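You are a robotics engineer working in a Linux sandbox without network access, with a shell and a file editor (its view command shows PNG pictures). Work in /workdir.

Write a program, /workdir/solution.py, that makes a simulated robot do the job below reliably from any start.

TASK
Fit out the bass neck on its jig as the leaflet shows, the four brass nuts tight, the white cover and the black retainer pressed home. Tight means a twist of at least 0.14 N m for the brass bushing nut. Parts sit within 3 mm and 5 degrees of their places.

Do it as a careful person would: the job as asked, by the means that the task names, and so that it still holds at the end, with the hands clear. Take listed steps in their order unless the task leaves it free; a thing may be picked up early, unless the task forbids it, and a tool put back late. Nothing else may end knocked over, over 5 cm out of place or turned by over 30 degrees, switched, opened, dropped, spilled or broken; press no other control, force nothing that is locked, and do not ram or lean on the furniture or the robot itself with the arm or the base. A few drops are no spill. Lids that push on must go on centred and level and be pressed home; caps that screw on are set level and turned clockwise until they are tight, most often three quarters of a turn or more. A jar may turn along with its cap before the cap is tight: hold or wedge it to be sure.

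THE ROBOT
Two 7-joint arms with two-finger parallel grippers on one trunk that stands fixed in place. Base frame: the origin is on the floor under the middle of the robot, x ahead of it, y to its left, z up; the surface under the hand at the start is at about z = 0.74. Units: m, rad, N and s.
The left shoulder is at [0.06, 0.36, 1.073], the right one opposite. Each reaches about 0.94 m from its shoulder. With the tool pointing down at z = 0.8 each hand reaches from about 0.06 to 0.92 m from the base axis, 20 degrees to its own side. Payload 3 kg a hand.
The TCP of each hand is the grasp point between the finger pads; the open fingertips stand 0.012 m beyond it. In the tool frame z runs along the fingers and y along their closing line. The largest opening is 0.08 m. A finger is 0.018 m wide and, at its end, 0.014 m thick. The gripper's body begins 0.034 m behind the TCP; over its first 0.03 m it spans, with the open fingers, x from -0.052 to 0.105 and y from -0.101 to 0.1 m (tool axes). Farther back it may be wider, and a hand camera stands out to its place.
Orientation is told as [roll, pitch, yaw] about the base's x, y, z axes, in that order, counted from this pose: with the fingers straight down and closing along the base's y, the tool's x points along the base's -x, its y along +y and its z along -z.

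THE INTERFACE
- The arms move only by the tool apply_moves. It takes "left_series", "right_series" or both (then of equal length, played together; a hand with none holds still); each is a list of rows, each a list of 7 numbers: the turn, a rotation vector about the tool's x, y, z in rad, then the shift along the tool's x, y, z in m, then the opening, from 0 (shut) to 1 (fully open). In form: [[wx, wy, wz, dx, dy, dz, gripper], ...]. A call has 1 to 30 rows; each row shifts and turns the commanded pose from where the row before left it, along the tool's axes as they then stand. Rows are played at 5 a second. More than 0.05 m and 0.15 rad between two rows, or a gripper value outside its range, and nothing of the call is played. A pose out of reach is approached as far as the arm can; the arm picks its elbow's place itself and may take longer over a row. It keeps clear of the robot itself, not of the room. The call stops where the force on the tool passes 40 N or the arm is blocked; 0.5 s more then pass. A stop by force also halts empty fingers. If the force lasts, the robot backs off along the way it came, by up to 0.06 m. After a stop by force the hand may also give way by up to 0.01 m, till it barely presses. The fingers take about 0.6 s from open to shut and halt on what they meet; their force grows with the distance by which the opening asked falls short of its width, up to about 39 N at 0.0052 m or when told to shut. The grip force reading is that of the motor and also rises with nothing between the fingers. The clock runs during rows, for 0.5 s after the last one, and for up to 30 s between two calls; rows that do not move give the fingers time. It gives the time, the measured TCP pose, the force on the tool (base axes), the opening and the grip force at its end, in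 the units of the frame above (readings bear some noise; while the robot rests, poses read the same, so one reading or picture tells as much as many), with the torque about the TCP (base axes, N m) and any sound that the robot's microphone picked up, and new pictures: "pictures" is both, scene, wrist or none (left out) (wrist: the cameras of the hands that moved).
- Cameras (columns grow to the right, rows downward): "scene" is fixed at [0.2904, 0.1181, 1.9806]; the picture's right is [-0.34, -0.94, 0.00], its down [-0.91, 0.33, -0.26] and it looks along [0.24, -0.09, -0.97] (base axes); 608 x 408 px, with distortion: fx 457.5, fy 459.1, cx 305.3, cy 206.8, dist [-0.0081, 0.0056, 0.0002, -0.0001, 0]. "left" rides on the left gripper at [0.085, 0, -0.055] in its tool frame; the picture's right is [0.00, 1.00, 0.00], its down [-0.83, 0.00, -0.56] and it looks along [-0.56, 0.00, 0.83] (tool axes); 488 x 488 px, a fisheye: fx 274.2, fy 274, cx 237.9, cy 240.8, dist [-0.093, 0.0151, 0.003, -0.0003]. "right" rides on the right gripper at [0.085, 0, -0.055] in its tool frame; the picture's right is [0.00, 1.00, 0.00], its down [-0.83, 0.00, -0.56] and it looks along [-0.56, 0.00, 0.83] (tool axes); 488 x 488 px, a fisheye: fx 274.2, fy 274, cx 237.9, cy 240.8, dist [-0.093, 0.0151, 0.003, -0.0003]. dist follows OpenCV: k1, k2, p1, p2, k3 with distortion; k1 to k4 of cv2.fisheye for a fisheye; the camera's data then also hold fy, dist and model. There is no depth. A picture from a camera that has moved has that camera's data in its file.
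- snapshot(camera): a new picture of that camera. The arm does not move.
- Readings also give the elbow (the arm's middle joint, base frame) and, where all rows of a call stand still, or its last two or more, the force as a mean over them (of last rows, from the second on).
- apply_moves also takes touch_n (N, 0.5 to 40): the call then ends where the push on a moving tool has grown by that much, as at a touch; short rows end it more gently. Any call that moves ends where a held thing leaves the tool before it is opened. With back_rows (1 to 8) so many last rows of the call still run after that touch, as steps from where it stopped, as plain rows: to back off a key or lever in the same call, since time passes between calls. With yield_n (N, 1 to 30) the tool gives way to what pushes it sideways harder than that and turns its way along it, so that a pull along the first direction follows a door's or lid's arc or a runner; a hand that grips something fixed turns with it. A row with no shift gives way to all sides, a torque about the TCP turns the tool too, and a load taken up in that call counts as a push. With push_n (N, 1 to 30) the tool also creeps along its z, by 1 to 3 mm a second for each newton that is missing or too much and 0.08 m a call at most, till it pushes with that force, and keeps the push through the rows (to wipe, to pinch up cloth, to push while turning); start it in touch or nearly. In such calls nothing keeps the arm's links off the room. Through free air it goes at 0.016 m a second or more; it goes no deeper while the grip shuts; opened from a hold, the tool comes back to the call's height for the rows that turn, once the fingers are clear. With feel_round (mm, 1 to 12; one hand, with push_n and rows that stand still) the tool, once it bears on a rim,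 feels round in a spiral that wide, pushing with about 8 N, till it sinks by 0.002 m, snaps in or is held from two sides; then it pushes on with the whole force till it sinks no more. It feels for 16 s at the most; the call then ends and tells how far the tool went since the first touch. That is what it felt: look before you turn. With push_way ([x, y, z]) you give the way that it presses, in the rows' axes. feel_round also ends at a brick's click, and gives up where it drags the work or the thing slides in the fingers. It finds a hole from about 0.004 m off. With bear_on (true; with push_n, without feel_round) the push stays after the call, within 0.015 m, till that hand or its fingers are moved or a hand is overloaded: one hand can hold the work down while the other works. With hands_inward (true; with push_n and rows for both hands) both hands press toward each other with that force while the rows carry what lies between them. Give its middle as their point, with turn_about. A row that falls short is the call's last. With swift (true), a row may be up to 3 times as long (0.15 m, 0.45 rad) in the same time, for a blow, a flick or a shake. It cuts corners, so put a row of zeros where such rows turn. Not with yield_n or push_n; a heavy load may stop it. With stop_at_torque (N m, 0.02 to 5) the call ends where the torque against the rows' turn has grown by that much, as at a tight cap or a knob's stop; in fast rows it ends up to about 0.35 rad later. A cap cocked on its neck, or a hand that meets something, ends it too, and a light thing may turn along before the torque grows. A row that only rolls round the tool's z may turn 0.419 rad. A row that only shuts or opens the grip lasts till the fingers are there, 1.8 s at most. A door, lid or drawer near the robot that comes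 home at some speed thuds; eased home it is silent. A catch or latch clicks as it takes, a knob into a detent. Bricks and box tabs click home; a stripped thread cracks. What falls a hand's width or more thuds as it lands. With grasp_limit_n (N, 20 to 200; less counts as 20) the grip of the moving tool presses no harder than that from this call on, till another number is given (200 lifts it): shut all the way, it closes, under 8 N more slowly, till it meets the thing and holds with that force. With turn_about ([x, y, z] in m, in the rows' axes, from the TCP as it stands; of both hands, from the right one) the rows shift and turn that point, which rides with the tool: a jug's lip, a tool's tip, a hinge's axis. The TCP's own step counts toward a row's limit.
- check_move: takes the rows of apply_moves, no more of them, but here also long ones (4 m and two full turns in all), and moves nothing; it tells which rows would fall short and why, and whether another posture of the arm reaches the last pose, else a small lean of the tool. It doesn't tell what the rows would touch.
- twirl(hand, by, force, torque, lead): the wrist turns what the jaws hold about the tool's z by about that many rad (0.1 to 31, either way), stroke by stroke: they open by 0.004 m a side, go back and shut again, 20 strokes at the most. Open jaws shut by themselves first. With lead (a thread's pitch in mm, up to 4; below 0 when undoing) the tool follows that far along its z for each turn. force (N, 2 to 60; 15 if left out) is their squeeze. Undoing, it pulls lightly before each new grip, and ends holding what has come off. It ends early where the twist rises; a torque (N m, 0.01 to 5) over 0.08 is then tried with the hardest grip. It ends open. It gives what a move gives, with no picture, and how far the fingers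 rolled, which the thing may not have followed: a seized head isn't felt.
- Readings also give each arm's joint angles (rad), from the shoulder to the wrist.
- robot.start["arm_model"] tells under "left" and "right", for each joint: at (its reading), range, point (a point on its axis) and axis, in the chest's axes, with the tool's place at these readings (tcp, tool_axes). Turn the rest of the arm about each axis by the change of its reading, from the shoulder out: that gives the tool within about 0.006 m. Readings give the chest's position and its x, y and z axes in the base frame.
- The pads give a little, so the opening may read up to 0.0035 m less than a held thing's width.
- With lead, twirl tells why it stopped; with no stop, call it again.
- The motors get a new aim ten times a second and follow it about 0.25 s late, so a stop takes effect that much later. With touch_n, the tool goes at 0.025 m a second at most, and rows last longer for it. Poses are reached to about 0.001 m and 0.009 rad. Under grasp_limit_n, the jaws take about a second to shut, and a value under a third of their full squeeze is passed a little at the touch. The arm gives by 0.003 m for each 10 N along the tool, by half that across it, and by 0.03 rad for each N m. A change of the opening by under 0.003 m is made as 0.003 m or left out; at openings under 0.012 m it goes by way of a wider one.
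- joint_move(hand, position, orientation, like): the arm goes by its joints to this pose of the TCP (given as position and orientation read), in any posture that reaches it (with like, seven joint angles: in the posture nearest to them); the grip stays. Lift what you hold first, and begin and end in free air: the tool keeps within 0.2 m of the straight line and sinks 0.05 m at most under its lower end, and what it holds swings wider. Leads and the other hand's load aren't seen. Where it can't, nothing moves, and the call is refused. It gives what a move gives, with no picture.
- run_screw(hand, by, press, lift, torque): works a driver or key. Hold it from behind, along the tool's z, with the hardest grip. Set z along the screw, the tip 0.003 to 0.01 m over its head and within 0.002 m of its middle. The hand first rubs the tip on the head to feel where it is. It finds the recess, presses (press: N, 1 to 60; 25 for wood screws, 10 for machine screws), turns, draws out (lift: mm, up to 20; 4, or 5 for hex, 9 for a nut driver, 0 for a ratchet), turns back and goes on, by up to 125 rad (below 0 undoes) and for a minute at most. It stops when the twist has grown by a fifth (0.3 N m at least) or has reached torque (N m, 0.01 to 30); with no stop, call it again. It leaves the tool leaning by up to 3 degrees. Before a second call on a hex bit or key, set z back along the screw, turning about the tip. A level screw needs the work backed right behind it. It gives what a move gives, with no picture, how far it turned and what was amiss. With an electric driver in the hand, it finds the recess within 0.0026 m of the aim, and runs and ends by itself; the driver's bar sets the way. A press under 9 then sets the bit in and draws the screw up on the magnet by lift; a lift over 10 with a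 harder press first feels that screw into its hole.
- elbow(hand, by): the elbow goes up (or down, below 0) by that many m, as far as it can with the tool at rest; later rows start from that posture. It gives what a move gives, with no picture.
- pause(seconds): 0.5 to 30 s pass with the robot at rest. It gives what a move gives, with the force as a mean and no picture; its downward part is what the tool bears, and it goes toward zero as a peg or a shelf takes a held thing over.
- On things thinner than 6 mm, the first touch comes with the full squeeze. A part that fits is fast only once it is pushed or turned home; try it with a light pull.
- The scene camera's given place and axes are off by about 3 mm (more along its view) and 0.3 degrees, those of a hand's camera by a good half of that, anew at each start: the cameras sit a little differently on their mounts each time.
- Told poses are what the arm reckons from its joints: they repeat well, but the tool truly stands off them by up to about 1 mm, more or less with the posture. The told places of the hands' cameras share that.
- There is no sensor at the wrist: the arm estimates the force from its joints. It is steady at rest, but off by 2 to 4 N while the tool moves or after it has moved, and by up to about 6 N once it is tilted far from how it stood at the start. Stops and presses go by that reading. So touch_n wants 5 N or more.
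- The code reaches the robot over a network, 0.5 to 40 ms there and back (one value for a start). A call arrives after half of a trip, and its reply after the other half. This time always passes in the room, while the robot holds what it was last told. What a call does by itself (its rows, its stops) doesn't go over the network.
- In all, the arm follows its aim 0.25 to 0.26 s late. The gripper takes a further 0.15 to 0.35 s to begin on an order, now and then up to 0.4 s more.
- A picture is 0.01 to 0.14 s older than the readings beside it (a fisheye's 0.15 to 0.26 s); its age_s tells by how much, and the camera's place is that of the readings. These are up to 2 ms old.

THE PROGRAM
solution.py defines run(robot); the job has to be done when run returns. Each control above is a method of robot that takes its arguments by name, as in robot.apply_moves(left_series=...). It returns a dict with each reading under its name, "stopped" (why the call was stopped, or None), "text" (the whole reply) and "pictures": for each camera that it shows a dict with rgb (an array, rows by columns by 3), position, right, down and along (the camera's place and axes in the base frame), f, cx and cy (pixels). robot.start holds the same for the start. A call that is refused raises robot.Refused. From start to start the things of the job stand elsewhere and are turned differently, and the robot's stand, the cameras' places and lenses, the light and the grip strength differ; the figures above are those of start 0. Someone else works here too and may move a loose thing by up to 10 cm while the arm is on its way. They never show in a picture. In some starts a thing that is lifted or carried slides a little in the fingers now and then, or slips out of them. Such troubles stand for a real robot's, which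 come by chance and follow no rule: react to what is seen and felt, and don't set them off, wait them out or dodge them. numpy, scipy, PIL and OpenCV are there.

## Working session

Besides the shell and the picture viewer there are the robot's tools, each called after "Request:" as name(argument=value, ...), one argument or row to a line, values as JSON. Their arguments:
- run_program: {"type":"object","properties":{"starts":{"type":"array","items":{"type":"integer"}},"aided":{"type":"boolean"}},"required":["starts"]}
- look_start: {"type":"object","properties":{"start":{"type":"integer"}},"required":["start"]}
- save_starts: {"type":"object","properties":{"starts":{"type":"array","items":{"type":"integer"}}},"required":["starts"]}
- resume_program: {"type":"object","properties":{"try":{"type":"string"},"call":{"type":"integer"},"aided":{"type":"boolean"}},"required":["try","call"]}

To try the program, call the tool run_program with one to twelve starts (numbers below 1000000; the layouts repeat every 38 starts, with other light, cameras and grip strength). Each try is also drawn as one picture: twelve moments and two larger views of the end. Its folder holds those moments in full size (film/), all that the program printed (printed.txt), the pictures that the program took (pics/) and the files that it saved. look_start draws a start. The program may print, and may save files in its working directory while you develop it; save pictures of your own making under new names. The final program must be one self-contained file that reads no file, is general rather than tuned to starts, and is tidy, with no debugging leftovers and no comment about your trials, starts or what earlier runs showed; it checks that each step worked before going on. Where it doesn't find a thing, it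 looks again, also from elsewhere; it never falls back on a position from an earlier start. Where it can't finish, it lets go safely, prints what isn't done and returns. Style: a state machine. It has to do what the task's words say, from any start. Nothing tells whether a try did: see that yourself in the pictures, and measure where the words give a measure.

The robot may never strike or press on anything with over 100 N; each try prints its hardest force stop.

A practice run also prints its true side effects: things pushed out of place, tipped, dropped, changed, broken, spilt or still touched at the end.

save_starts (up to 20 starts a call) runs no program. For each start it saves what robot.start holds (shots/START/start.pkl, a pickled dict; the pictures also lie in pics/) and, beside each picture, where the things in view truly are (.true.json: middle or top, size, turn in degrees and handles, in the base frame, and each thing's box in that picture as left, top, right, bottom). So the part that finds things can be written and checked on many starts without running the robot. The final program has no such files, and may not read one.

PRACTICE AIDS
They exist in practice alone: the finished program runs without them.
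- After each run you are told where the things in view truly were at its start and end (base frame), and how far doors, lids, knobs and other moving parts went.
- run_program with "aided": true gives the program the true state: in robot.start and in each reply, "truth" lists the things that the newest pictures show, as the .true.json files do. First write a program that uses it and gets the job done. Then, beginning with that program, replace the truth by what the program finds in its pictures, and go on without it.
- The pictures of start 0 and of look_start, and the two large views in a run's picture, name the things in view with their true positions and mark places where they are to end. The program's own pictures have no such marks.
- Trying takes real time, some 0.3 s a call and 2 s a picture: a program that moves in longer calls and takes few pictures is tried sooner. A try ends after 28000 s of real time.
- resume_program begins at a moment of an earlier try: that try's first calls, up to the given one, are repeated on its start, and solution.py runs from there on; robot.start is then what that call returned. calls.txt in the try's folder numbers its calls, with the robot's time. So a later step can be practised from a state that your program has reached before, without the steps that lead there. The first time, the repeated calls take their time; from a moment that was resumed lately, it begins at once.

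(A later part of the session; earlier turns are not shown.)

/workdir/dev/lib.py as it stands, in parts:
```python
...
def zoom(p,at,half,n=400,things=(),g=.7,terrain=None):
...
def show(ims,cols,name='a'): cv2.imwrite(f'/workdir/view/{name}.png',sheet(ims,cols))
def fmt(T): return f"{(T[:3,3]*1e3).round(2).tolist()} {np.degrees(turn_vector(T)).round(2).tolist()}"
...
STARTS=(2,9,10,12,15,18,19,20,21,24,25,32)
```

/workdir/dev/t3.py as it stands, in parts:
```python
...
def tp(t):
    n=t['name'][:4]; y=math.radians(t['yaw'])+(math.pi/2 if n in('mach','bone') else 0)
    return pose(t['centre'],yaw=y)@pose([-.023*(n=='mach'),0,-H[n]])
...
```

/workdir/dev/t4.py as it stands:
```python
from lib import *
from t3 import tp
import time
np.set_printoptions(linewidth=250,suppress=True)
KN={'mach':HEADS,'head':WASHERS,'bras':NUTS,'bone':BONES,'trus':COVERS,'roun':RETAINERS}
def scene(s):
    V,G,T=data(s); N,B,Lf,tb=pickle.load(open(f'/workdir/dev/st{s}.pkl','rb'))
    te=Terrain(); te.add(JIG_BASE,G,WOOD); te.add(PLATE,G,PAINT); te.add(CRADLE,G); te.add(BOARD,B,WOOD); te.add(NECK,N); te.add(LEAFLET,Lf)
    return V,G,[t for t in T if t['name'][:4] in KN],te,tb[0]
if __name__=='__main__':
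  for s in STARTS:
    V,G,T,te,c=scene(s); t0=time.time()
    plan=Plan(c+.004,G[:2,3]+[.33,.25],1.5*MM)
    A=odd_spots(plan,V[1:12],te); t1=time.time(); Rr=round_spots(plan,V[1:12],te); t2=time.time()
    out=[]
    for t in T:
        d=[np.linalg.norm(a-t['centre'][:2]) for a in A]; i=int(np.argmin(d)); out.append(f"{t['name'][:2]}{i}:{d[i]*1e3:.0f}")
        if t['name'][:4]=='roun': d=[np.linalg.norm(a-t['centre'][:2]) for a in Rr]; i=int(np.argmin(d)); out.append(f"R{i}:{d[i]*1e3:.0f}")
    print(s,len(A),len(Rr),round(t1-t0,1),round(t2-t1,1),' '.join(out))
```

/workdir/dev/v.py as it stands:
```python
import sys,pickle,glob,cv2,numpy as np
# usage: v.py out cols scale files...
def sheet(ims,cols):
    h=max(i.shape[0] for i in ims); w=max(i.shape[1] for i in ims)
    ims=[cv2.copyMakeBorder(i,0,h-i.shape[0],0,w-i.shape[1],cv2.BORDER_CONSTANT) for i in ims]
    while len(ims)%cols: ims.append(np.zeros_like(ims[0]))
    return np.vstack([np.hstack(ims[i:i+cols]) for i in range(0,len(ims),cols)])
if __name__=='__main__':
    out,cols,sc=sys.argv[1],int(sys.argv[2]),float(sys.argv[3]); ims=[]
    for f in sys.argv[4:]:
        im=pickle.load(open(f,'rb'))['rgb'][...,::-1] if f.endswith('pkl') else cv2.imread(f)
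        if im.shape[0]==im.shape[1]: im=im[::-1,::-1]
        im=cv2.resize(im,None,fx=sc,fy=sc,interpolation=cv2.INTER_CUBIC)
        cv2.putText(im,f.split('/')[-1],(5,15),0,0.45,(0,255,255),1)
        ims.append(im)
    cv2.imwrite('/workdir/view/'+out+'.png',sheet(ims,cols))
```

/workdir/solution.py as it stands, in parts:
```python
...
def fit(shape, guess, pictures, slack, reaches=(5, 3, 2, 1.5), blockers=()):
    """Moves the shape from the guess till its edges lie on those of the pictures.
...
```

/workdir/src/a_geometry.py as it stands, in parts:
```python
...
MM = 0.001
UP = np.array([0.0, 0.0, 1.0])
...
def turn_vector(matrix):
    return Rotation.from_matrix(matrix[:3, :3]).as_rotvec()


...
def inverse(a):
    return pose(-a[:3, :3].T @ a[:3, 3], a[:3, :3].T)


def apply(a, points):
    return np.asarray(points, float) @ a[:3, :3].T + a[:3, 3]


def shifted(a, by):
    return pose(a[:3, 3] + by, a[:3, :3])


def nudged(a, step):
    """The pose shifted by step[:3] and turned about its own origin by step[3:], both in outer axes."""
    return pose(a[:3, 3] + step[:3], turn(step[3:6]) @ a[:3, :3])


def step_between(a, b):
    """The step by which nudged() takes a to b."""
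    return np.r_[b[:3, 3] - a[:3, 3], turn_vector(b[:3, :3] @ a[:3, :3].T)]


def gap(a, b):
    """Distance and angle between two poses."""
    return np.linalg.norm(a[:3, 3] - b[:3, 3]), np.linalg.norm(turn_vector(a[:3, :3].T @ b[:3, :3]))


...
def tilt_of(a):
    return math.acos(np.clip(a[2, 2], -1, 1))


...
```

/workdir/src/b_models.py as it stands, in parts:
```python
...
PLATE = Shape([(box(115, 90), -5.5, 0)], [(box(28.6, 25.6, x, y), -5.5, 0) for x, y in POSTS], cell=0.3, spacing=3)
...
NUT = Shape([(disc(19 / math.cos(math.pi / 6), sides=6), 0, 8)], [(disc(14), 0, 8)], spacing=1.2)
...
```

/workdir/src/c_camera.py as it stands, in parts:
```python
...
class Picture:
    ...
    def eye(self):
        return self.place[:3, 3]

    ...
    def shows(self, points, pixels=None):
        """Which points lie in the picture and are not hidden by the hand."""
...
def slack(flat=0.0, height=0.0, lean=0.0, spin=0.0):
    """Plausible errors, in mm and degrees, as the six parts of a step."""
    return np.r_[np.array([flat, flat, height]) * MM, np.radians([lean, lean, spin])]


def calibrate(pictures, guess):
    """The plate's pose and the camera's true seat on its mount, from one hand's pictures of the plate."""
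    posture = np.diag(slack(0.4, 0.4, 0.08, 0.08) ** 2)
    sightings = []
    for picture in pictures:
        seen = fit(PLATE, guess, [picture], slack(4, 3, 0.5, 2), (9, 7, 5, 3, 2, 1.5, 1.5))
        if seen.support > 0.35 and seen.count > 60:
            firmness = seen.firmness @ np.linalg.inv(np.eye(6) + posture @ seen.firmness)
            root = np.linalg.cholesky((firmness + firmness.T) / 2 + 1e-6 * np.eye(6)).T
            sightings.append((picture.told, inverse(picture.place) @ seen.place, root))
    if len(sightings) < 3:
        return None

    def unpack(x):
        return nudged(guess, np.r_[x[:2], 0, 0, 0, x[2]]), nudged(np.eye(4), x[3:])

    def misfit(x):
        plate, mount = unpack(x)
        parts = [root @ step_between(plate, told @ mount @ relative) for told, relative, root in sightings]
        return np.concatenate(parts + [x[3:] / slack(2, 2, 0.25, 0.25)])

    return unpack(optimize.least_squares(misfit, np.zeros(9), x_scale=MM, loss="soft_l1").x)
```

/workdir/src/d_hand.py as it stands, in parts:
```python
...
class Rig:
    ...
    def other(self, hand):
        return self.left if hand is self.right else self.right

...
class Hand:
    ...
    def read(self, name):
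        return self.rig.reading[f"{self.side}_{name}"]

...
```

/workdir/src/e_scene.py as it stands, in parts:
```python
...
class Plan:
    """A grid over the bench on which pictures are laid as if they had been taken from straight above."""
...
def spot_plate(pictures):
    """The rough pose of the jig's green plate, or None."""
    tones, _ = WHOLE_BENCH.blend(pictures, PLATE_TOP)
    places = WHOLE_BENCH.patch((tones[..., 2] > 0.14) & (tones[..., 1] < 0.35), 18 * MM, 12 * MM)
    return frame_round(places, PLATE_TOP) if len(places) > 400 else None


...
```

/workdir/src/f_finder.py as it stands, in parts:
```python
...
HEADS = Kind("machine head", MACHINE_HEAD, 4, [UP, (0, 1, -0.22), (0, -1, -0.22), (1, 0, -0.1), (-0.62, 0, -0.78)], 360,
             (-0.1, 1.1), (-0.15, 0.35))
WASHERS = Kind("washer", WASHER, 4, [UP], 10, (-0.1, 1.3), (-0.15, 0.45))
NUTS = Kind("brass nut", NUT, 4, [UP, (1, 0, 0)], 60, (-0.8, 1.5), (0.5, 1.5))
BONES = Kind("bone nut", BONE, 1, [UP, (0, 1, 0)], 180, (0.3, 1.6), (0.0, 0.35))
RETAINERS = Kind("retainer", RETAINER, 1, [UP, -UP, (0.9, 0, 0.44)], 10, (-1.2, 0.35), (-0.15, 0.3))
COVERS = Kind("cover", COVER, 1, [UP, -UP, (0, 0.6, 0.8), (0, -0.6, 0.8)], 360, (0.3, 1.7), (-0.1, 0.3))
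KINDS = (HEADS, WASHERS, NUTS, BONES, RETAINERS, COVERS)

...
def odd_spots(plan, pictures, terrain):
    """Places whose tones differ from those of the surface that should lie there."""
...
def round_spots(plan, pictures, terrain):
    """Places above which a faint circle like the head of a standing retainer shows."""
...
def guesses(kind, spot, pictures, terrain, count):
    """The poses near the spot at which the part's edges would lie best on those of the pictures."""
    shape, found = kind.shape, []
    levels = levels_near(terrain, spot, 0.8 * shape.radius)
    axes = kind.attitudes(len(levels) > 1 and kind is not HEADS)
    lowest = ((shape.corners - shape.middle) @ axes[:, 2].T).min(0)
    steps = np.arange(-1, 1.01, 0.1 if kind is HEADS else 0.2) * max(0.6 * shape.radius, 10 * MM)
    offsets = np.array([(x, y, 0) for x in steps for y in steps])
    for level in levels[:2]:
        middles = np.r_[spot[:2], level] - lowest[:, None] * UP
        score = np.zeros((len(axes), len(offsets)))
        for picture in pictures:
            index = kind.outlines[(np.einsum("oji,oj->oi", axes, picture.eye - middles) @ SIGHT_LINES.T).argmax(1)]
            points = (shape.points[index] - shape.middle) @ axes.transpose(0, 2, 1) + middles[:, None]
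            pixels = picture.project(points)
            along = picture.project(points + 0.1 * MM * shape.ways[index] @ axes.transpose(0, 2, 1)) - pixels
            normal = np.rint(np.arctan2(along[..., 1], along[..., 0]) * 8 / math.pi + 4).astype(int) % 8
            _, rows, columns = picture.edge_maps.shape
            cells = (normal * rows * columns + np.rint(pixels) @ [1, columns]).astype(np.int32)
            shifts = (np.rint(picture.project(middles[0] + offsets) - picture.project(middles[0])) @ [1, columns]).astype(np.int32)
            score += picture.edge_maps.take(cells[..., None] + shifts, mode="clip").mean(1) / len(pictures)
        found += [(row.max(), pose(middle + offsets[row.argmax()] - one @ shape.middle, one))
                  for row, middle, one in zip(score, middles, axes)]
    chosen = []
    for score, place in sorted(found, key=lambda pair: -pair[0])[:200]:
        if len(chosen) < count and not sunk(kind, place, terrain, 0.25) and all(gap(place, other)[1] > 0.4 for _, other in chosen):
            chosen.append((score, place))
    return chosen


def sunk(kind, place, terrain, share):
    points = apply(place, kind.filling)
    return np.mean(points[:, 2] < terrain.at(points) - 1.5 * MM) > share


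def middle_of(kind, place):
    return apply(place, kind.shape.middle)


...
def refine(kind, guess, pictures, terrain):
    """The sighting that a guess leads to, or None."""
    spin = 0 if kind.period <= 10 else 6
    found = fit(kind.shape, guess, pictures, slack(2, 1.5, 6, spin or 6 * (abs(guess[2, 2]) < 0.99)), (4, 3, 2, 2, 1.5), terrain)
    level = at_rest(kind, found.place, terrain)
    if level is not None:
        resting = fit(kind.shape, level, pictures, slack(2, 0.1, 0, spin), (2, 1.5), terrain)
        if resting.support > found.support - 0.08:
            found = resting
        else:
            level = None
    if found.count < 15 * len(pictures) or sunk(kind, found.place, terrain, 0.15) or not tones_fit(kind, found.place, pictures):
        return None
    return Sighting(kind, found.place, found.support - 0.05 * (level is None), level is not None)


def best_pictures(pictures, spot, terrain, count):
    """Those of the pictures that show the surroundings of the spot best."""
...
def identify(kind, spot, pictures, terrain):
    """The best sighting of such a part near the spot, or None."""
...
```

```bash
cd /workdir/dev && cat > t6.py <<'EOF'
from t4 import *
for s in (18,20,25,21):
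    V,G,T,te,c=scene(s); m=inverse(V[0].told)@V[0].place
    print(s,'mount',fmt(m),'G',fmt(G))
    for v in V[1:12]:
        f=fit(PLATE,G,[v],slack(3,3,0,1)); e=[]
        for t in T:
            K=KN[t['name'][:4]]
            if K is NUTS and t['tilt']<1:
                X=tp(t)
                if v.shows(X[None,:3,3])[0] and np.linalg.norm(v.eye-X[:3,3])<.33:
                    g=fit(NUT,X,[v],slack(3,0,0,5))
                    if g.support>.55: e.append((step_between(X,g.place)[:2]*1e3).round(1).tolist())
        print('   ',(step_between(G,f.place)[:3]*1e3).round(1),round(f.support,2),f.count,e)
ims=[]
for s,n in ((10,'trus'),(19,'trus'),(24,'bone')):
    V,G,T,te,c=scene(s); t=[t for t in T if t['name'][:4]==n][0]; c=np.array(t['centre']); K=KN[n]
    f=identify(K,c[:2],V[1:12],te); print(t,f and (fmt(f.place),f.score,middle_of(K,f.place)))
    for p in best_pictures(V[1:12],c,te,4)+[None]*4:
        if len(ims)%4 or p: ims.append(zoom(p,c,.04,300,[(K.shape,f.place)] if f else []) if p else ims[-1]*0)
show(ims,4)
EOF
python3 t6.py
```

```text
18 mount [-1.18, 0.01, -1.65] [0.06, 0.21, -0.06] G [665.41, 72.14, 775.5] [0.0, 0.0, -89.79]
    [ 0.1  0.3 -2.1] 0.64 409 [[0.6, -0.6], [-0.0, -0.4], [-1.6, -0.7]]
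    [-0.1  0.2 -2.4] 0.64 396 [[0.3, -0.9], [-0.2, -0.8]]
    [-0.4 -0.1 -2.2] 0.73 391 [[2.0, -1.9], [0.3, -1.4]]
    [ 0.   0.1 -1.9] 0.63 371 [[1.5, -0.2], [0.6, -0.5], [-0.7, 0.2]]
    [ 0.4  0.2 -2.1] 0.65 376 [[1.0, -0.8], [0.1, -0.9], [-3.0, -0.8]]
    [ 0.5  0.3 -3.5] 0.67 327 [[0.1, -0.6], [-0.8, -0.3]]
    [-0.6  0.3 -2.5] 0.74 172 [[-0.8, -1.8], [0.2, 0.4]]
    [-1.9  0.1 -1.9] 0.81 280 [[-0.6, 0.1]]
    [0. 0. 0.] 0.0 0 []
    [ 0.4 -1.4 -2.4] 0.83 255 []
    [ 0.6 -1.1 -1.9] 0.73 370 [[1.0, -1.3]]
20 mount [-1.35, 0.87, -0.01] [0.04, 0.07, 0.02] G [663.62, -75.36, 775.5] [-0.0, -0.0, -90.04]
    [-0.   0.  -0.1] 0.71 414 [[-1.1, 2.9]]
    [-0.2 -0.  -0.1] 0.76 388 [[-1.8, 2.5]]
    [0.1 0.1 0.1] 0.83 391 [[-1.4, 2.3], [-1.9, 2.4]]
    [ 0.2 -0.  -0.1] 0.75 371 [[-1.4, 2.5], [-1.3, 2.5]]
    [ 0.1 -0.1 -0.3] 0.76 376 [[-2.1, 2.9]]
    [ 0.2 -0.7 -0.5] 0.75 321 [[-2.9, -1.4]]
    [ 0.1 -0.8  0.3] 0.85 183 [[-1.0, 1.5], [-1.5, 2.1]]
    [ 0.8 -0.4  0.3] 0.91 267 [[-0.5, 1.9], [-0.9, 1.8]]
    [0. 0. 0.] 0.0 0 [[-0.6, 2.3]]
    [1.2 0.  1.2] 0.88 238 []
    [0.3 0.4 0.3] 0.85 306 [[-0.9, 2.8]]
25 mount [0.68, 1.99, 1.62] [0.01, 0.11, -0.01] G [714.82, -78.81, 775.5] [0.0, 0.0, -89.88]
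    [ 0.4 -0.  -0.3] 0.65 398 [[0.2, -0.9], [-0.5, -1.7]]
    [-0.2  0.  -0.4] 0.75 388 [[-0.9, -1.9]]
    [ 0.1  0.  -0.5] 0.74 391 [[-0.4, -1.8]]
    [ 0.  -0.  -0.2] 0.72 371 [[0.0, -1.2], [-0.7, -1.6]]
    [-0.3  0.2 -0.4] 0.71 376 [[-0.2, -0.7], [-1.1, -1.6]]
    [ 0.8 -0.1 -0.8] 0.7 336 []
    [-0.1 -0.   0.4] 0.81 165 [[0.1, -1.2]]
    [-0.8 -0.3  0.9] 0.89 262 [[0.1, -1.4]]
    [0. 0. 0.] 0.0 0 [[-0.4, -1.2], [-0.4, -1.7]]
    [ 0.6 -0.8  0.4] 0.87 251 [[-0.2, -1.3], [-0.0, -2.4]]
    [ 0.2 -0.5 -0.1] 0.79 302 [[-0.6, -2.2]]
21 mount [-1.51, -1.58, -4.14] [-0.13, 0.09, -0.01] G [615.17, 72.79, 775.5] [0.0, 0.0, -89.86]
    [ 0.1  0.  -0.2] 0.7 414 [[0.2, 0.3], [-0.5, -0.2], [0.1, 0.7], [0.8, -0.4]]
    [-0.2  0.1 -0.4] 0.71 420 [[0.4, -0.1], [-0.1, -1.3], [0.1, 0.8], [0.5, -0.8]]
    [-0.1 -0.1 -0.5] 0.81 391 [[1.2, -0.1], [0.5, -1.3], [0.6, 0.5], [1.0, -0.9]]
    [-0.1  0.3 -0.1] 0.73 387 [[0.5, 0.4], [0.9, -0.0]]
    [ 0.3  0.1 -0.3] 0.73 376 [[0.6, 0.4], [-0.4, -0.3], [0.1, 0.8], [1.0, -0.6]]
    [-0.2  0.5 -0.4] 0.77 315 [[0.4, 0.5], [-0.6, -0.0], [0.2, -0.0]]
    [-0.4  0.8 -0.7] 0.81 173 [[-0.2, 0.7], [0.1, -0.1]]
    [-1.5 -0.8  0.3] 0.92 279 []
    [0. 0. 0.] 0.0 0 []
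    [-0.  -0.4 -0.3] 0.89 235 [[0.4, 0.0]]
    [ 0.2 -0.5 -0. ] 0.84 303 [[0.8, 0.2]]
{'name': 'truss rod cover', 'centre': [0.575, 0.041, 0.745], 'size': [0.04, 0.021, 0.01], 'yaw': -90.0, 'tilt': 180, 'foot_top_z': [0.74, 0.75], 'box': [320, 236, 333, 246]} ('[573.97, 41.84, 733.83] [-3.45, 2.68, -89.52]', 0.7889882790672738, array([0.57431509, 0.04168272, 0.73881485]))
{'name': 'truss rod cover', 'centre': [0.84, -0.179, 0.745], 'size': [0.04, 0.021, 0.01], 'yaw': -12.0, 'tilt': 180, 'foot_top_z': [0.74, 0.75], 'box': [357, 212, 373, 223]} ('[839.46, -179.96, 734.72] [-6.78, -0.3, -11.75]', 0.7273771674810882, array([ 0.83968685, -0.17941439,  0.73969269]))
{'name': 'bone string nut', 'centre': [0.8, -0.049, 0.746], 'size': [0.005, 0.04, 0.012], 'yaw': -161.0, 'tilt': 0, 'foot_top_z': [0.74, 0.751], 'box': [370, 218, 383, 228]} ('[800.36, -48.69, 739.96] [0.0, -0.0, 109.18]', 0.7869755154409669, array([ 0.80036265, -0.04868841,  0.74555982]))
```

View /workdir/view/a.png

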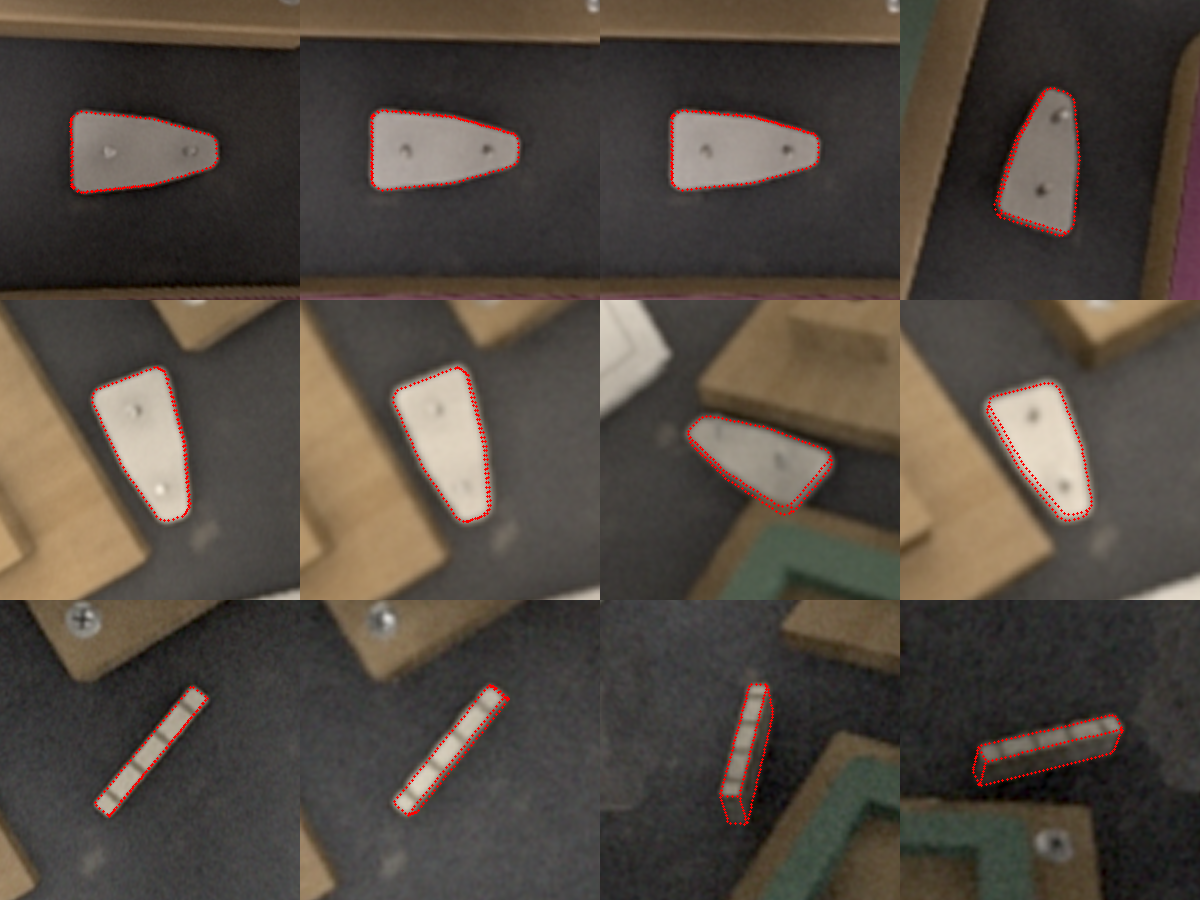

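```bash
cd /workdir/dev && cat > t6.py <<'EOF'
from t4 import *
for s in STARTS:
    V,G,T,te,c=scene(s); m0=inverse(V[0].told)@V[0].place
    out=[str(s),(m0[:3,3]*1e3).round(1)]
    for v in V: v.place=v.told.copy()
    G1=spot_plate(V[1:6])
    for it in range(3):
        G1,m=calibrate(V[1:6],G1)
        for v in V: v.place=v.told@m
        out+=[(m[:3,3]*1e3).round(1),np.degrees(turn_vector(m)).round(2)]
    print(*out,[round(float(step_between(G1,fit(PLATE,G1,[v],slack(3,3,0,1)).place)[2]*1e3),1) for v in V[1:6]])
EOF
python3 t6.py
```

```text
2 [-0.6 -0.2  3.1] [-0.6 -0.2  3.1] [-0.13  0.01  0.04] [-0.6 -0.2  3.1] [-0.15  0.01  0.04] [-0.6 -0.3  3.1] [-0.16  0.01  0.04] [-0.0, 0.1, -0.2, 0.1, 0.1]
9 [ 0.1 -0.4 -2. ] [ 0.1 -0.5 -2.1] [-0.21 -0.03  0.08] [ 0.1 -0.6 -2.1] [-0.24 -0.03  0.08] [ 0.1 -0.6 -2.1] [-0.25 -0.03  0.08] [-0.1, 0.1, 0.2, 0.1, -0.5]
10 [-0.1 -0.2 -1. ] [-0.  -0.2 -1.1] [ 0.07  0.2  -0.03] [-0.1 -0.2 -1.1] [ 0.09  0.23 -0.03] [-0.2 -0.2 -0.9] [ 0.1   0.25 -0.03] [-0.8, -0.8, -1.1, -0.6, -0.8]
12 [-0.6  0.4 -4.9] [-0.6  0.4 -5. ] [-0.05  0.14  0.04] [-0.7  0.4 -5. ] [-0.06  0.16  0.05] [-0.7  0.3 -5. ] [-0.08  0.13  0.05] [-0.3, 0.1, -0.2, 0.1, -0.2]
15 [-1.4 -1.1 -2.3] [-1.3 -1.1 -2.3] [0.02 0.14 0.03] [-1.4 -1.1 -2.3] [0.03 0.18 0.03] [-1.5 -1.1 -2.3] [0.03 0.19 0.04] [-0.7, -0.4, -0.4, -0.4, -0.4]
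18 [-1.2  0.  -1.6] [-1.2 -0.  -1.6] [ 0.07  0.21 -0.05] [-1.4  0.  -1.6] [ 0.08  0.26 -0.06] [-1.4 -0.  -1.5] [ 0.08  0.27 -0.05] [-2.3, -2.6, -2.4, -2.1, -2.3]
19 [ 0.1  1.1 -3.9] [ 0.1  1.1 -3.9] [0.   0.1  0.01] [ 0.1  1.1 -3.9] [-0.03  0.05 -0.01] [ 0.2  1.  -4. ] [-0.04  0.04 -0.02] [0.1, -0.2, -0.0, 0.2, -0.3]
20 [-1.4  0.9 -0. ] [-1.4  0.9 -0. ] [0.05 0.08 0.02] [-1.4  0.9 -0. ] [0.06 0.1  0.02] [-1.4  0.9 -0. ] [0.06 0.11 0.02] [-0.1, -0.1, 0.0, -0.1, -0.4]
21 [-1.5 -1.6 -4.1] [-1.5 -1.6 -4.1] [-0.14  0.1  -0.01] [-1.5 -1.7 -4.2] [-0.17  0.11 -0.  ] [-1.6 -1.7 -4.2] [-0.17  0.11 -0.01] [-0.2, -0.4, -0.4, -0.1, -0.3]
24 [ 1.4  0.8 -2.1] [ 1.4  0.8 -2.1] [ 0.05  0.07 -0.06] [ 1.4  0.9 -2.2] [ 0.06  0.07 -0.06] [ 1.4  0.9 -2.2] [ 0.07  0.07 -0.06] [0.0, -0.3, -0.2, -0.0, -0.3]
25 [0.7 2.  1.6] [0.7 2.  1.6] [ 0.01  0.11 -0.01] [0.6 2.  1.6] [ 0.02  0.14 -0.02] [0.6 2.  1.6] [ 0.02  0.15 -0.01] [-0.3, -0.4, -0.5, -0.2, -0.4]
32 [0.5 0.  1.8] [0.5 0.  1.9] [ 0.03  0.03 -0.  ] [0.5 0.  1.9] [ 0.04  0.04 -0.  ] [0.4 0.  1.9] [ 0.05  0.06 -0.01] [-0.1, -0.1, 0.1, -0.1, -0.4]
```

```bash
cd /workdir/dev && cat > t6.py <<'EOF'
from t4 import *
ims=[]
for s in (18,10):
    V,G,T,te,c=scene(s)
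    for v in V[1:6]:
        a=fit(PLATE,G,[v],slack(4,3,.5,2),(9,7,5,3,2,1.5,1.5)); b=fit(PLATE,G,[v],slack(3,3,0,1)); 
        print(s,(step_between(G,a.place)*np.r_[[1e3]*3,[57]*3]).round(2),round(a.support,2),(step_between(G,b.place)*np.r_[[1e3]*3,[57]*3]).round(2),round(b.support,2),(np.sqrt(np.diag(np.linalg.inv(a.firmness)))*np.r_[[1e3]*3,[57]*3]).round(2))
    if s==18:
      for v in V[1],V[3]:
        a=fit(PLATE,G,[v],slack(4,3,.5,2),(9,7,5,3,2,1.5,1.5)); ims+=[zoom(v,G[:3,3],.07,650,[(PLATE,a.place)]),zoom(v,G[:3,3],.07,650,[(PLATE,G)])]
show(ims,2)
EOF
python3 t6.py; grep -h "" ../runs/018_start18/printed.txt | head
```

```text
18 [ 0.07  0.09  1.34 -0.28 -1.35  0.17] 0.47 [ 0.13  0.27 -2.1   0.    0.    0.04] 0.64 [0.08 0.13 0.3  0.48 0.46 0.13]
18 [ 0.   -0.01 -0.02 -0.6  -1.34 -0.11] 0.51 [-0.06  0.16 -2.4  -0.    0.   -0.04] 0.64 [0.08 0.12 0.28 0.45 0.43 0.12]
18 [-0.29 -0.08 -2.01 -0.3  -0.02 -0.02] 0.74 [-0.36 -0.08 -2.16 -0.    0.   -0.14] 0.73 [0.13 0.09 0.25 0.24 0.22 0.12]
18 [-0.29  0.39  1.21 -2.22  0.33 -0.15] 0.48 [ 0.03  0.14 -1.87  0.   -0.   -0.17] 0.63 [0.1  0.09 0.24 0.26 0.39 0.12]
18 [ 0.34  0.22 -2.02  0.08  0.27  0.02] 0.66 [ 0.43  0.24 -2.13  0.    0.    0.  ] 0.65 [0.13 0.09 0.17 0.2  0.17 0.12]
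10 [ 0.02  0.23  0.49 -0.14 -0.94  0.45] 0.53 [-0.02  0.04 -0.77  0.    0.    0.01] 0.71 [0.08 0.13 0.25 0.48 0.49 0.11]
10 [ 0.11  0.15  0.33 -0.19 -0.73  0.39] 0.52 [-0.    0.01 -0.74  0.    0.    0.01] 0.7 [0.08 0.13 0.26 0.5  0.52 0.12]
10 [-0.18  0.05 -0.96 -0.17  0.03 -0.06] 0.84 [-0.2   0.04 -1.01 -0.    0.   -0.12] 0.84 [0.11 0.08 0.23 0.21 0.2  0.1 ]
10 [ 0.09  0.27  1.92 -2.59  0.06 -0.08] 0.56 [ 0.09  0.06 -0.56  0.   -0.   -0.15] 0.75 [0.08 0.08 0.21 0.24 0.37 0.1 ]
10 [ 0.01 -0.25 -0.69 -0.    0.14 -0.14] 0.78 [ 0.05 -0.25 -0.75 -0.    0.   -0.13] 0.78 [0.12 0.08 0.15 0.18 0.15 0.12]
right plate [665.41, 72.14, 775.5] [0.0, 0.0, -89.79] mount [-1.18, 0.01, -1.65] [0.06, 0.21, -0.06]
```

View /workdir/view/a.png

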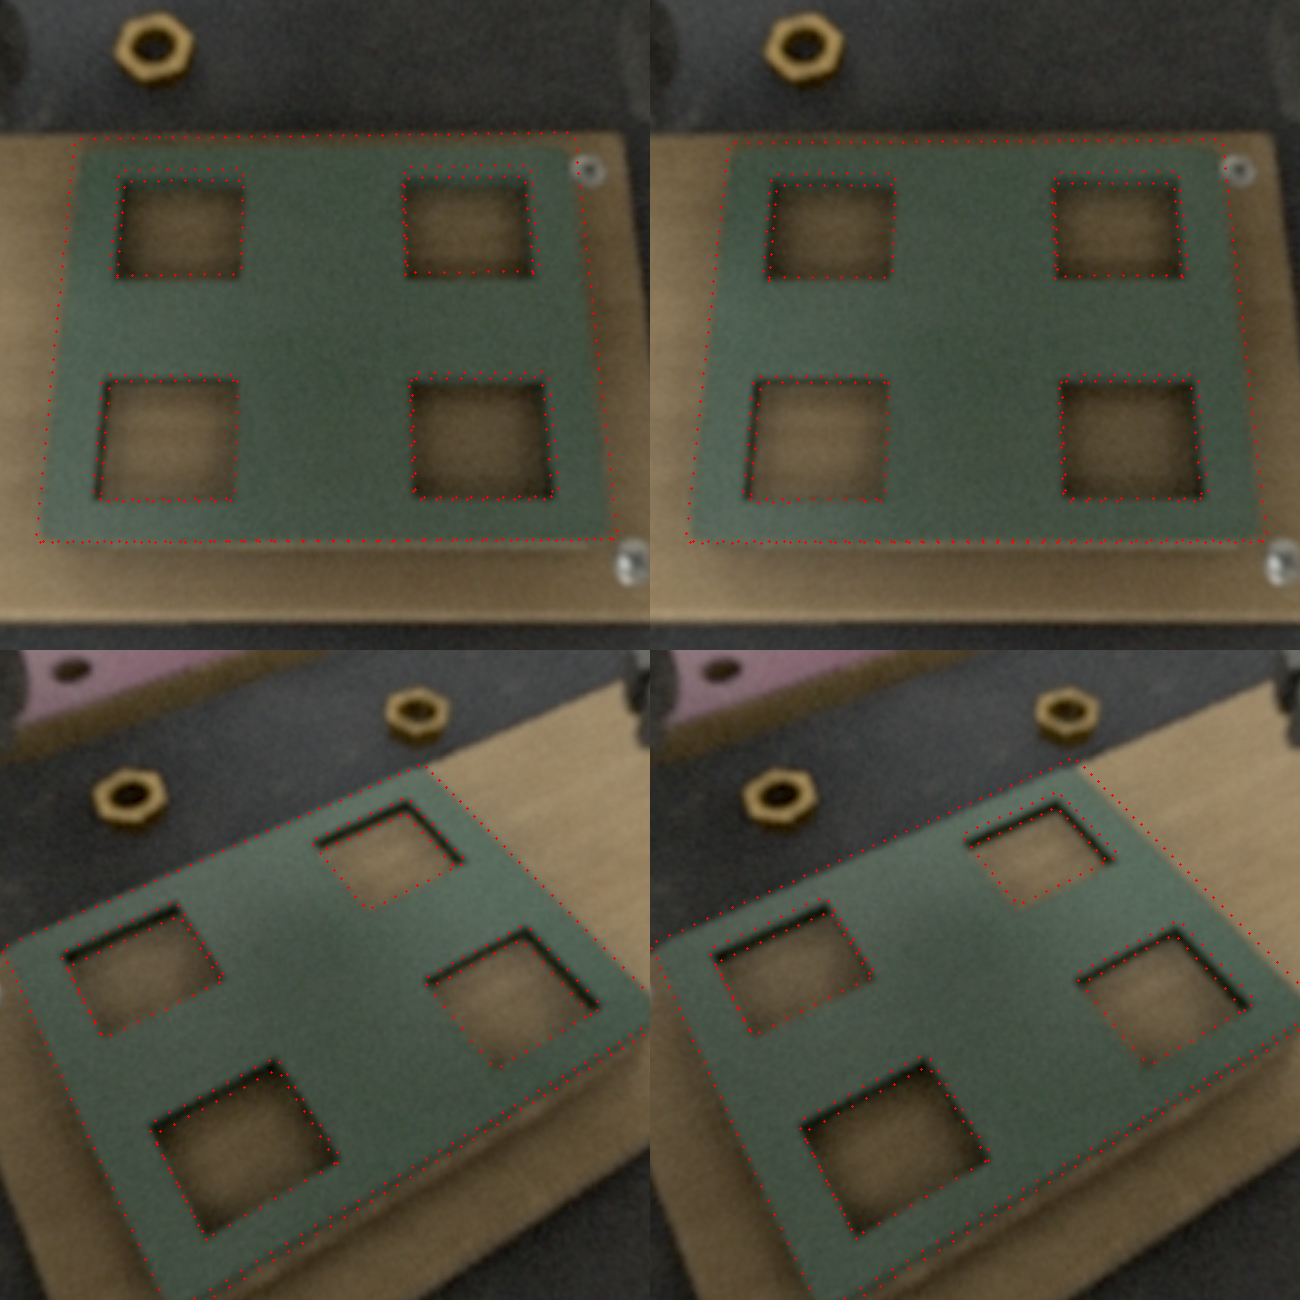

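```bash
cd /workdir && python3 - <<'EOF'
s=open('src/c_camera.py').read()
i=s.index('def calibrate')
s=s[:i]+'''def calibrate(pictures, plate):
    """The plate's pose and the camera's true seat on its mount, from one hand's pictures of the plate; or None."""
    posture, guess, x = np.diag(slack(0.4, 0.4, 0.08, 0.08) ** 2), plate, np.zeros(9)

    def unpack(x):
        return nudged(guess, np.r_[x[:2], 0, 0, 0, x[2]]), nudged(np.eye(4), x[3:])

    def misfit(x, sightings):
        plate, mount = unpack(x)
        parts = [root @ step_between(plate, told @ mount @ relative) for told, relative, root in sightings]
        return np.concatenate(parts + [x[3:] / slack(2.5, 2.5, 0.2, 0.2)])

    for widest in (10, 5, 3):
        sightings = []
        for picture in pictures:
            fits = [fit(PLATE, shifted(plate, UP * height), [picture], slack(4, 3, 0.1, 1.5), np.geomspace(widest, 1.5, 5))
                    for height in (0, -2.5 * MM)]
            seen = max(fits, key=lambda one: one.support)
            if seen.support > 0.4 and seen.count > 60:
                firmness = seen.firmness @ np.linalg.inv(np.eye(6) + posture @ seen.firmness)
                root = np.linalg.cholesky((firmness + firmness.T) / 2 + 1e-6 * np.eye(6)).T
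                sightings.append((picture.told, inverse(picture.place) @ seen.place, root))
        if len(sightings) < 3:
            return None
        x = optimize.least_squares(misfit, x, x_scale=MM, loss="soft_l1", args=(sightings,)).x
        plate, mount = unpack(x)
        for picture in pictures:
            picture.place = picture.told @ mount
    return plate, mount
'''
open('src/c_camera.py','w').write(s)
EOF
cd dev && cat > t6.py <<'EOF'
from t4 import *
for s in STARTS:
    V,G,T,te,c=scene(s); m0=inverse(V[0].told)@V[0].place; t0=time.time()
    out=[str(s),(m0[:3,3]*1e3).round(1)]
    for v in V: v.place=v.told.copy()
    G1,m=calibrate(V[1:6],spot_plate(V[1:2])); pickle.dump((G1,m),open(f'cal{s}.pkl','wb'))
    for v in V: v.place=v.told@m
    out+=[(m[:3,3]*1e3).round(1),np.degrees(turn_vector(m)).round(2),round(time.time()-t0,1)]
    fs=[fit(PLATE,G1,[v],slack(3,3,0,1)) for v in V[1:6]]
    print(*out,*[(step_between(G1,f.place)[:3]*1e3).round(1) for f in fs],round(np.mean([f.support for f in fs]),2))
EOF
python3 t6.py; python3 t1.py | cut -c1-150
```

```text
2 [-0.6 -0.2  3.1] [-0.6  0.   3.1] [-0.06  0.    0.01] 0.6 [ 0.2 -0.  -0. ] [-0.   0.2  0.1] [ 0.  -0.2 -0.3] [-0.2  0.1  0.1] [-0.  -0.   0.1] 0.75
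9 [ 0.1 -0.4 -2. ] [ 0.1 -0.1 -2.2] [-0.08 -0.    0.02] 0.5 [-0.3  0.2 -0. ] [0.1 0.  0.2] [-0.1  0.   0.2] [ 0.1 -0.   0.1] [ 0.2 -0.3 -0.4] 0.8
10 [-0.1 -0.2 -1. ] [ 0.4 -0.2 -1.6] [-0.03  0.06 -0.01] 0.5 [ 0.1  0.  -0. ] [0.1 0.  0. ] [-0.1  0.  -0.2] [0.1 0.1 0.2] [-0.2 -0.2 -0. ] 0.76
12 [-0.6  0.4 -4.9] [-0.4  0.5 -5.1] [-0.04  0.03  0.02] 0.5 [ 0.  -0.  -0.2] [-0.   0.1  0.1] [ 0.1 -0.  -0.1] [ 0.  -0.1  0.2] [-0.1  0.1 -0.1] 0.76
15 [-1.4 -1.1 -2.3] [-1.  -1.  -2.7] [-0.    0.01  0.02] 0.5 [ 0.3  0.1 -0.3] [-0.  -0.1  0.1] [-0. -0.  0.] [-0.2  0.1  0. ] [-0.   0.   0.1] 0.76
18 [-1.2  0.  -1.6] [-0.8  0.5 -3.6] [-0.05  0.01 -0.01] 0.6 [0.3 0.  0. ] [ 0.2 -0.  -0.3] [-0.  -0.1 -0. ] [-0.2  0.1  0.2] [-0.3  0.1 -0.1] 0.66
19 [ 0.1  1.1 -3.9] [ 0.2  1.1 -4. ] [-0.02  0.02 -0.  ] 0.5 [ 0.1 -0.2  0.1] [ 0.   0.2 -0.2] [-0. -0. -0.] [-0.   0.1  0.3] [-0.1 -0.  -0.3] 0.71
20 [-1.4  0.9 -0. ] [-1.2  0.8 -0.1] [0.01 0.   0.  ] 0.5 [-0.  0.  0.] [-0.2 -0.   0.1] [0.1 0.1 0.2] [ 0.1 -0.  -0. ] [ 0.  -0.1 -0.2] 0.76
21 [-1.5 -1.6 -4.1] [-1.3 -1.3 -4.5] [-0.08 -0.    0.01] 0.6 [ 0.1 -0.1  0.1] [-0.1  0.  -0.1] [-0.  -0.1 -0.2] [-0.1  0.2  0.2] [ 0.2 -0.   0. ] 0.74
24 [ 1.4  0.8 -2.1] [ 1.5  0.7 -2.3] [-0.    0.01 -0.02] 0.6 [-0.1 -0.   0.2] [ 0.2 -0.1 -0.2] [ 0.1  0.  -0. ] [-0.1 -0.2  0.1] [-0.1  0.3 -0.1] 0.75
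25 [0.7 2.  1.6] [0.9 2.1 1.3] [-0.02  0.01  0.  ] 0.6 [ 0.4 -0.1  0. ] [-0.2  0.  -0.1] [ 0.2  0.  -0.1] [-0.  -0.1  0.1] [-0.4  0.1 -0. ] 0.71
32 [0.5 0.  1.8] [0.6 0.  1.8] [ 0.02 -0.01  0.  ] 0.6 [ 0.  -0.1  0. ] [0.1 0.1 0.1] [-0.  -0.   0.2] [ 0.1 -0.1 -0. ] [-0.2  0.1 -0.3] 0.77
2 plate [-2.2  0.5 -0. ] neck [ 2.1 -0.2  1.2 -0.2 -0.2  0.5] board [227.74, 14.91, -27.5] [-0.0, -0.0, 0.13] leaf [130.11, 211.47, -35.5] [0.0, 0.0, 
9 plate [-2.4 -0.6 -0.1] neck [-0.2 -0.7  1.3 -0.  -0.  -0.1] board [227.32, 14.55, -27.5] [-0.0, -0.0, -0.02] leaf [194.29, 195.13, -35.5] [0.0, 0.0,
10 plate [-1.4 -2.5 -0. ] neck [ 1.2  0.6  0.7 -0.  -0.3  0.2] board [227.68, 15.0, -27.5] [-0.0, -0.0, 0.07] leaf [164.66, 194.94, -35.5] [0.0, 0.0, 
12 plate [-2.2 -3.6  0. ] neck [ 2.  -0.7  1.1 -0.4 -0.1  0.7] board [227.61, 15.2, -27.5] [0.0, 0.0, 0.2] leaf [182.03, 203.92, -35.5] [0.0, 0.0, 5.2
15 plate [-2.9 -2.2 -0.1] neck [ 1.4 -0.4  1.  -0.3 -0.4  0.1] board [227.55, 14.99, -27.5] [0.0, 0.0, -0.04] leaf [254.53, 189.32, -35.5] [0.0, 0.0, 
18 plate [-3.5 -4.2 -0. ] neck [ 1.8 -1.3  2.4  0.5  0.1 -0.1] board [239.23, 56.56, -27.5] [-0.0, -0.0, 8.04] leaf [166.31, 174.64, -35.5] [0.0, 0.0,
19 plate [ 0.6 -1.4  0. ] neck [ 2.4 -0.4  1.2 -0.3  0.3  0.2] board [227.33, 22.71, -27.5] [-0.0, 0.0, 0.04] leaf [124.28, 116.02, -35.5] [0.0, 0.0, 
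20 plate [-1.7 -2.1  0. ] neck [-2.8  0.7  1.1 -0.3  0.2 -0.2] board [227.24, 15.69, -27.5] [-0.0, 0.0, 0.21] leaf [216.51, 158.68, -35.5] [0.0, 0.0, 
21 plate [-2.7 -1.8 -0.1] neck [ 2.7 -0.4  1.  -0.1 -0.1  0.6] board [227.73, 14.63, -27.5] [-0.0, -0.0, -0.02] leaf [167.11, 168.42, -35.5] [0.0, 0.0
24 plate [-2.6 -2.5 -0. ] neck [-0.7 -1.   0.9  0.1  0.1 -0.5] board [227.53, 14.77, -27.5] [-0.0, -0.0, -0.01] leaf [233.62, 179.18, -35.5] [0.0, 0.0
25 plate [-0.4 -0.2 -0. ] neck [-1.3 -2.5  1.  -0.1 -0.4 -0.2] board [227.53, 15.04, -27.5] [-0.0, 0.0, 0.05] leaf [96.26, 151.34, -35.5] [0.0, 0.0, 2
32 plate [-3.5 -3.1 -0. ] neck [-2.3  0.2  1.1 -0.3 -0.1 -0.2] board [227.53, 14.93, -27.5] [-0.0, -0.0, 0.08] leaf [168.13, 170.13, -35.5] [0.0, 0.0,
```

```bash
cd /workdir && python3 - <<'EOF'
s=open('src/f_finder.py').read()
s=s.replace('''    steps = np.arange(-1, 1.01, 0.1 if kind is HEADS else 0.2) * max(0.6 * shape.radius, 10 * MM)
''','''    span = np.clip(0.75 * shape.radius, 12 * MM, 30 * MM)
    steps = np.arange(-span, span + MM, max(2 * MM, span / 10))
''')
s=s.replace('''        if len(chosen) < count and not sunk(kind, place, terrain, 0.25) and all(gap(place, other)[1] > 0.4 for _, other in chosen):
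            chosen.append((score, place))
    return chosen


def sunk(kind, place, terrain, share):
    points = apply(place, kind.filling)
    return np.mean(points[:, 2] < terrain.at(points) - 1.5 * MM) > share
''','''        if all(gap(place, other)[1] > 0.4 for _, other in chosen) and sunk(kind, place, terrain) < 4 * MM:
            chosen.append((score, place))
            if len(chosen) == count:
                break
    return chosen


def sunk(kind, place, terrain):
    """How deep the part would reach into what lies under it."""
    points = apply(place, kind.shape.points)
    floor = np.min([terrain.at(points + [x, y, 0]) for x in (-2.5 * MM, 2.5 * MM) for y in (-2.5 * MM, 2.5 * MM)], 0)
    return (floor - points[:, 2]).max()
''')
s=s.replace("or sunk(kind, found.place, terrain, 0.15) or","or sunk(kind, found.place, terrain) > 3 * MM or")
s=s.replace("KINDS = (HEADS, WASHERS, NUTS, BONES, RETAINERS, COVERS)","KINDS = (HEADS, COVERS, BONES, NUTS, WASHERS, RETAINERS)")
s+='''

def overlap(a, b):
    """Whether two sightings claim the same bit of the bench."""
    first, second = (apply(one.place, one.kind.filling)[:, :2] for one in (a, b))
    return np.mean(spatial.distance.cdist(first, second).min(1) < 3 * MM) > 0.3


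def find_parts(wanted, plan, pictures, terrain):
    """Sightings of the wanted numbers of parts, as far as the pictures show them on that part of the bench."""
    spots, found = odd_spots(plan, pictures, terrain)[:45], []
    for kind in filter(wanted.get, KINDS):
        extra = round_spots(plan, pictures, terrain)[:8] if kind is RETAINERS else []
        taken = np.vstack([np.zeros((1, 3))] + [apply(one.place, one.kind.filling) for one in found])[:, :2]
        free = [spot for spot in extra + spots if np.linalg.norm(taken - spot, axis=1).min() > 6 * MM]
        sightings = filter(None, (identify(kind, spot, pictures, terrain) for spot in free))
        for one in sorted(sightings, key=lambda one: -one.score):
            if one.score > 0.35 and sum(other.kind is kind for other in found) < wanted[kind] + EXTRA:
                if not any(overlap(one, other) or overlap(other, one) for other in found):
                    found.append(one)
        SPARE.extend([one for one in found if one.kind is kind][wanted[kind]:]); found=[f for f in found if not any(f is q for q in SPARE)]
    return found
SPARE=[];EXTRA=2
'''
open('src/f_finder.py','w').write(s)
EOF
cd dev && cat > t5.py <<'EOF'
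from t4 import *
import lib
def work(s):
    V,G,T,te,c=scene(s); S=V[1:12]; t0=time.time(); lib.SPARE.clear()
    plan=Plan(c+.004,G[:2,3]+[.33,.25],1.5*MM)
    F=find_parts({K:K.count for K in KINDS},plan,S,te); out=f'== {s} {time.time()-t0:.0f}s'; ims=[]
    for K in KINDS:
        out+=f'\n {K.name[:5]}'
        for f in F+[None]+lib.SPARE:
            if f is None: out+=' |'; continue
            if f.kind is not K: continue
            m=middle_of(K,f.place); j=int(np.argmin([np.linalg.norm(m-t['centre']) for t in T])); d=np.linalg.norm(m-T[j]['centre'])
            ok=KN[T[j]['name'][:4]] is K and d<.005; dt=abs(math.degrees(tilt_of(f.place))-T[j]['tilt'])
            out+=f" {f.score:.2f}"+('' if f.resting else '~')+('' if ok else f"X{T[j]['name'][:2]}{d*1e3:.0f}")+(f'(tilt {dt:.0f})' if ok and dt>3 else '')
            if ok and K in(BONES,COVERS,RETAINERS): g=identify(K,m,V[12:],te); out+=f"[{g.score:.2f} {abs(math.degrees(tilt_of(g.place))-T[j]['tilt']):.0f}]" if g else '[none]'
            if not ok and f.score>.42: ims.append(zoom(best_pictures(S,m,te,1)[0],m,.04,200,[(K.shape,f.place)]))
    return out.replace('\n',';'),ims
if __name__=='__main__':
    import multiprocessing as mp
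    cv2.setNumThreads(1); ims=[]
    with mp.Pool(2) as p:
        for r,i in p.imap(work,[int(a) for a in sys.argv[1:]] or STARTS): print(r,flush=True); ims+=i
    show(ims[:42],7)
EOF
OMP_NUM_THREADS=1 python3 t5.py
```

```text
== 2 33s; machi 0.63~ 0.60~ 0.57 0.56 | 0.37~Xhe28; cover 0.73[0.76 0] |; bone  0.74[0.78 0] |; brass 0.77 0.74 0.72 0.71~ | 0.36~Xhe12; washe 0.74 0.71 0.70 0.69 |; retai 0.57~(tilt 8)[0.44 0] |
== 9 34s; machi 0.72 0.67~ 0.64 0.64 | 0.51~Xhe17 0.36~Xhe27; cover 0.83[0.78 0] |; bone  0.74~[0.81 0] | 0.38~Xma25; brass 0.86 0.83 0.80 0.79 | 0.48~Xma220 0.40~Xbr59; washe 0.80 0.79 0.78 0.77 |; retai 0.63[0.55 0] | 0.46~Xbo98 0.36~Xbr100
== 10 30s; machi 0.69~ 0.67~ 0.64 0.60 |; cover 0.78[0.67 0] | 0.47~Xbo1; bone  0.87[none] |; brass 0.79 0.78 0.74 0.74 | 0.42~Xma94 0.42~Xma87; washe 0.74 0.72 0.70 0.70 |; retai 0.52[0.54 4] | 0.37~Xbo50 0.36~Xma251
== 12 30s; machi 0.65~ 0.63~ 0.59~ 0.58~ |; cover 0.68[0.71 0] |; bone  0.80[0.82 0] |; brass 0.74 0.72 0.72 0.68 |; washe 0.73 0.70 0.69 0.69 |; retai 0.48~(tilt 3)[0.43 1] |multiprocessing.pool.RemoteTraceback: 
"""
Traceback (most recent call last):
  File "/workdir/dev/t5.py", line 16, in work
    if not ok and f.score>.42: ims.append(zoom(best_pictures(S,m,te,1)[0],m,.04,200,[(K.shape,f.place)]))
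                                               ~~~~~~~~~~~~~~~~~~~~~~~^^^
IndexError: list index out of range
"""

The above exception was the direct cause of the following exception:

Traceback (most recent call last):
  File "/workdir/dev/t5.py", line 22, in <module>
    for r,i in p.imap(work,[int(a) for a in sys.argv[1:]] or STARTS): print(r,flush=True); ims+=i
               ~~~~~~^^^^^^^^^^^^^^^^^^^^^^^^^^^^^^^^^^^^^^^^^^^^^^^
IndexError: list index out of range
```

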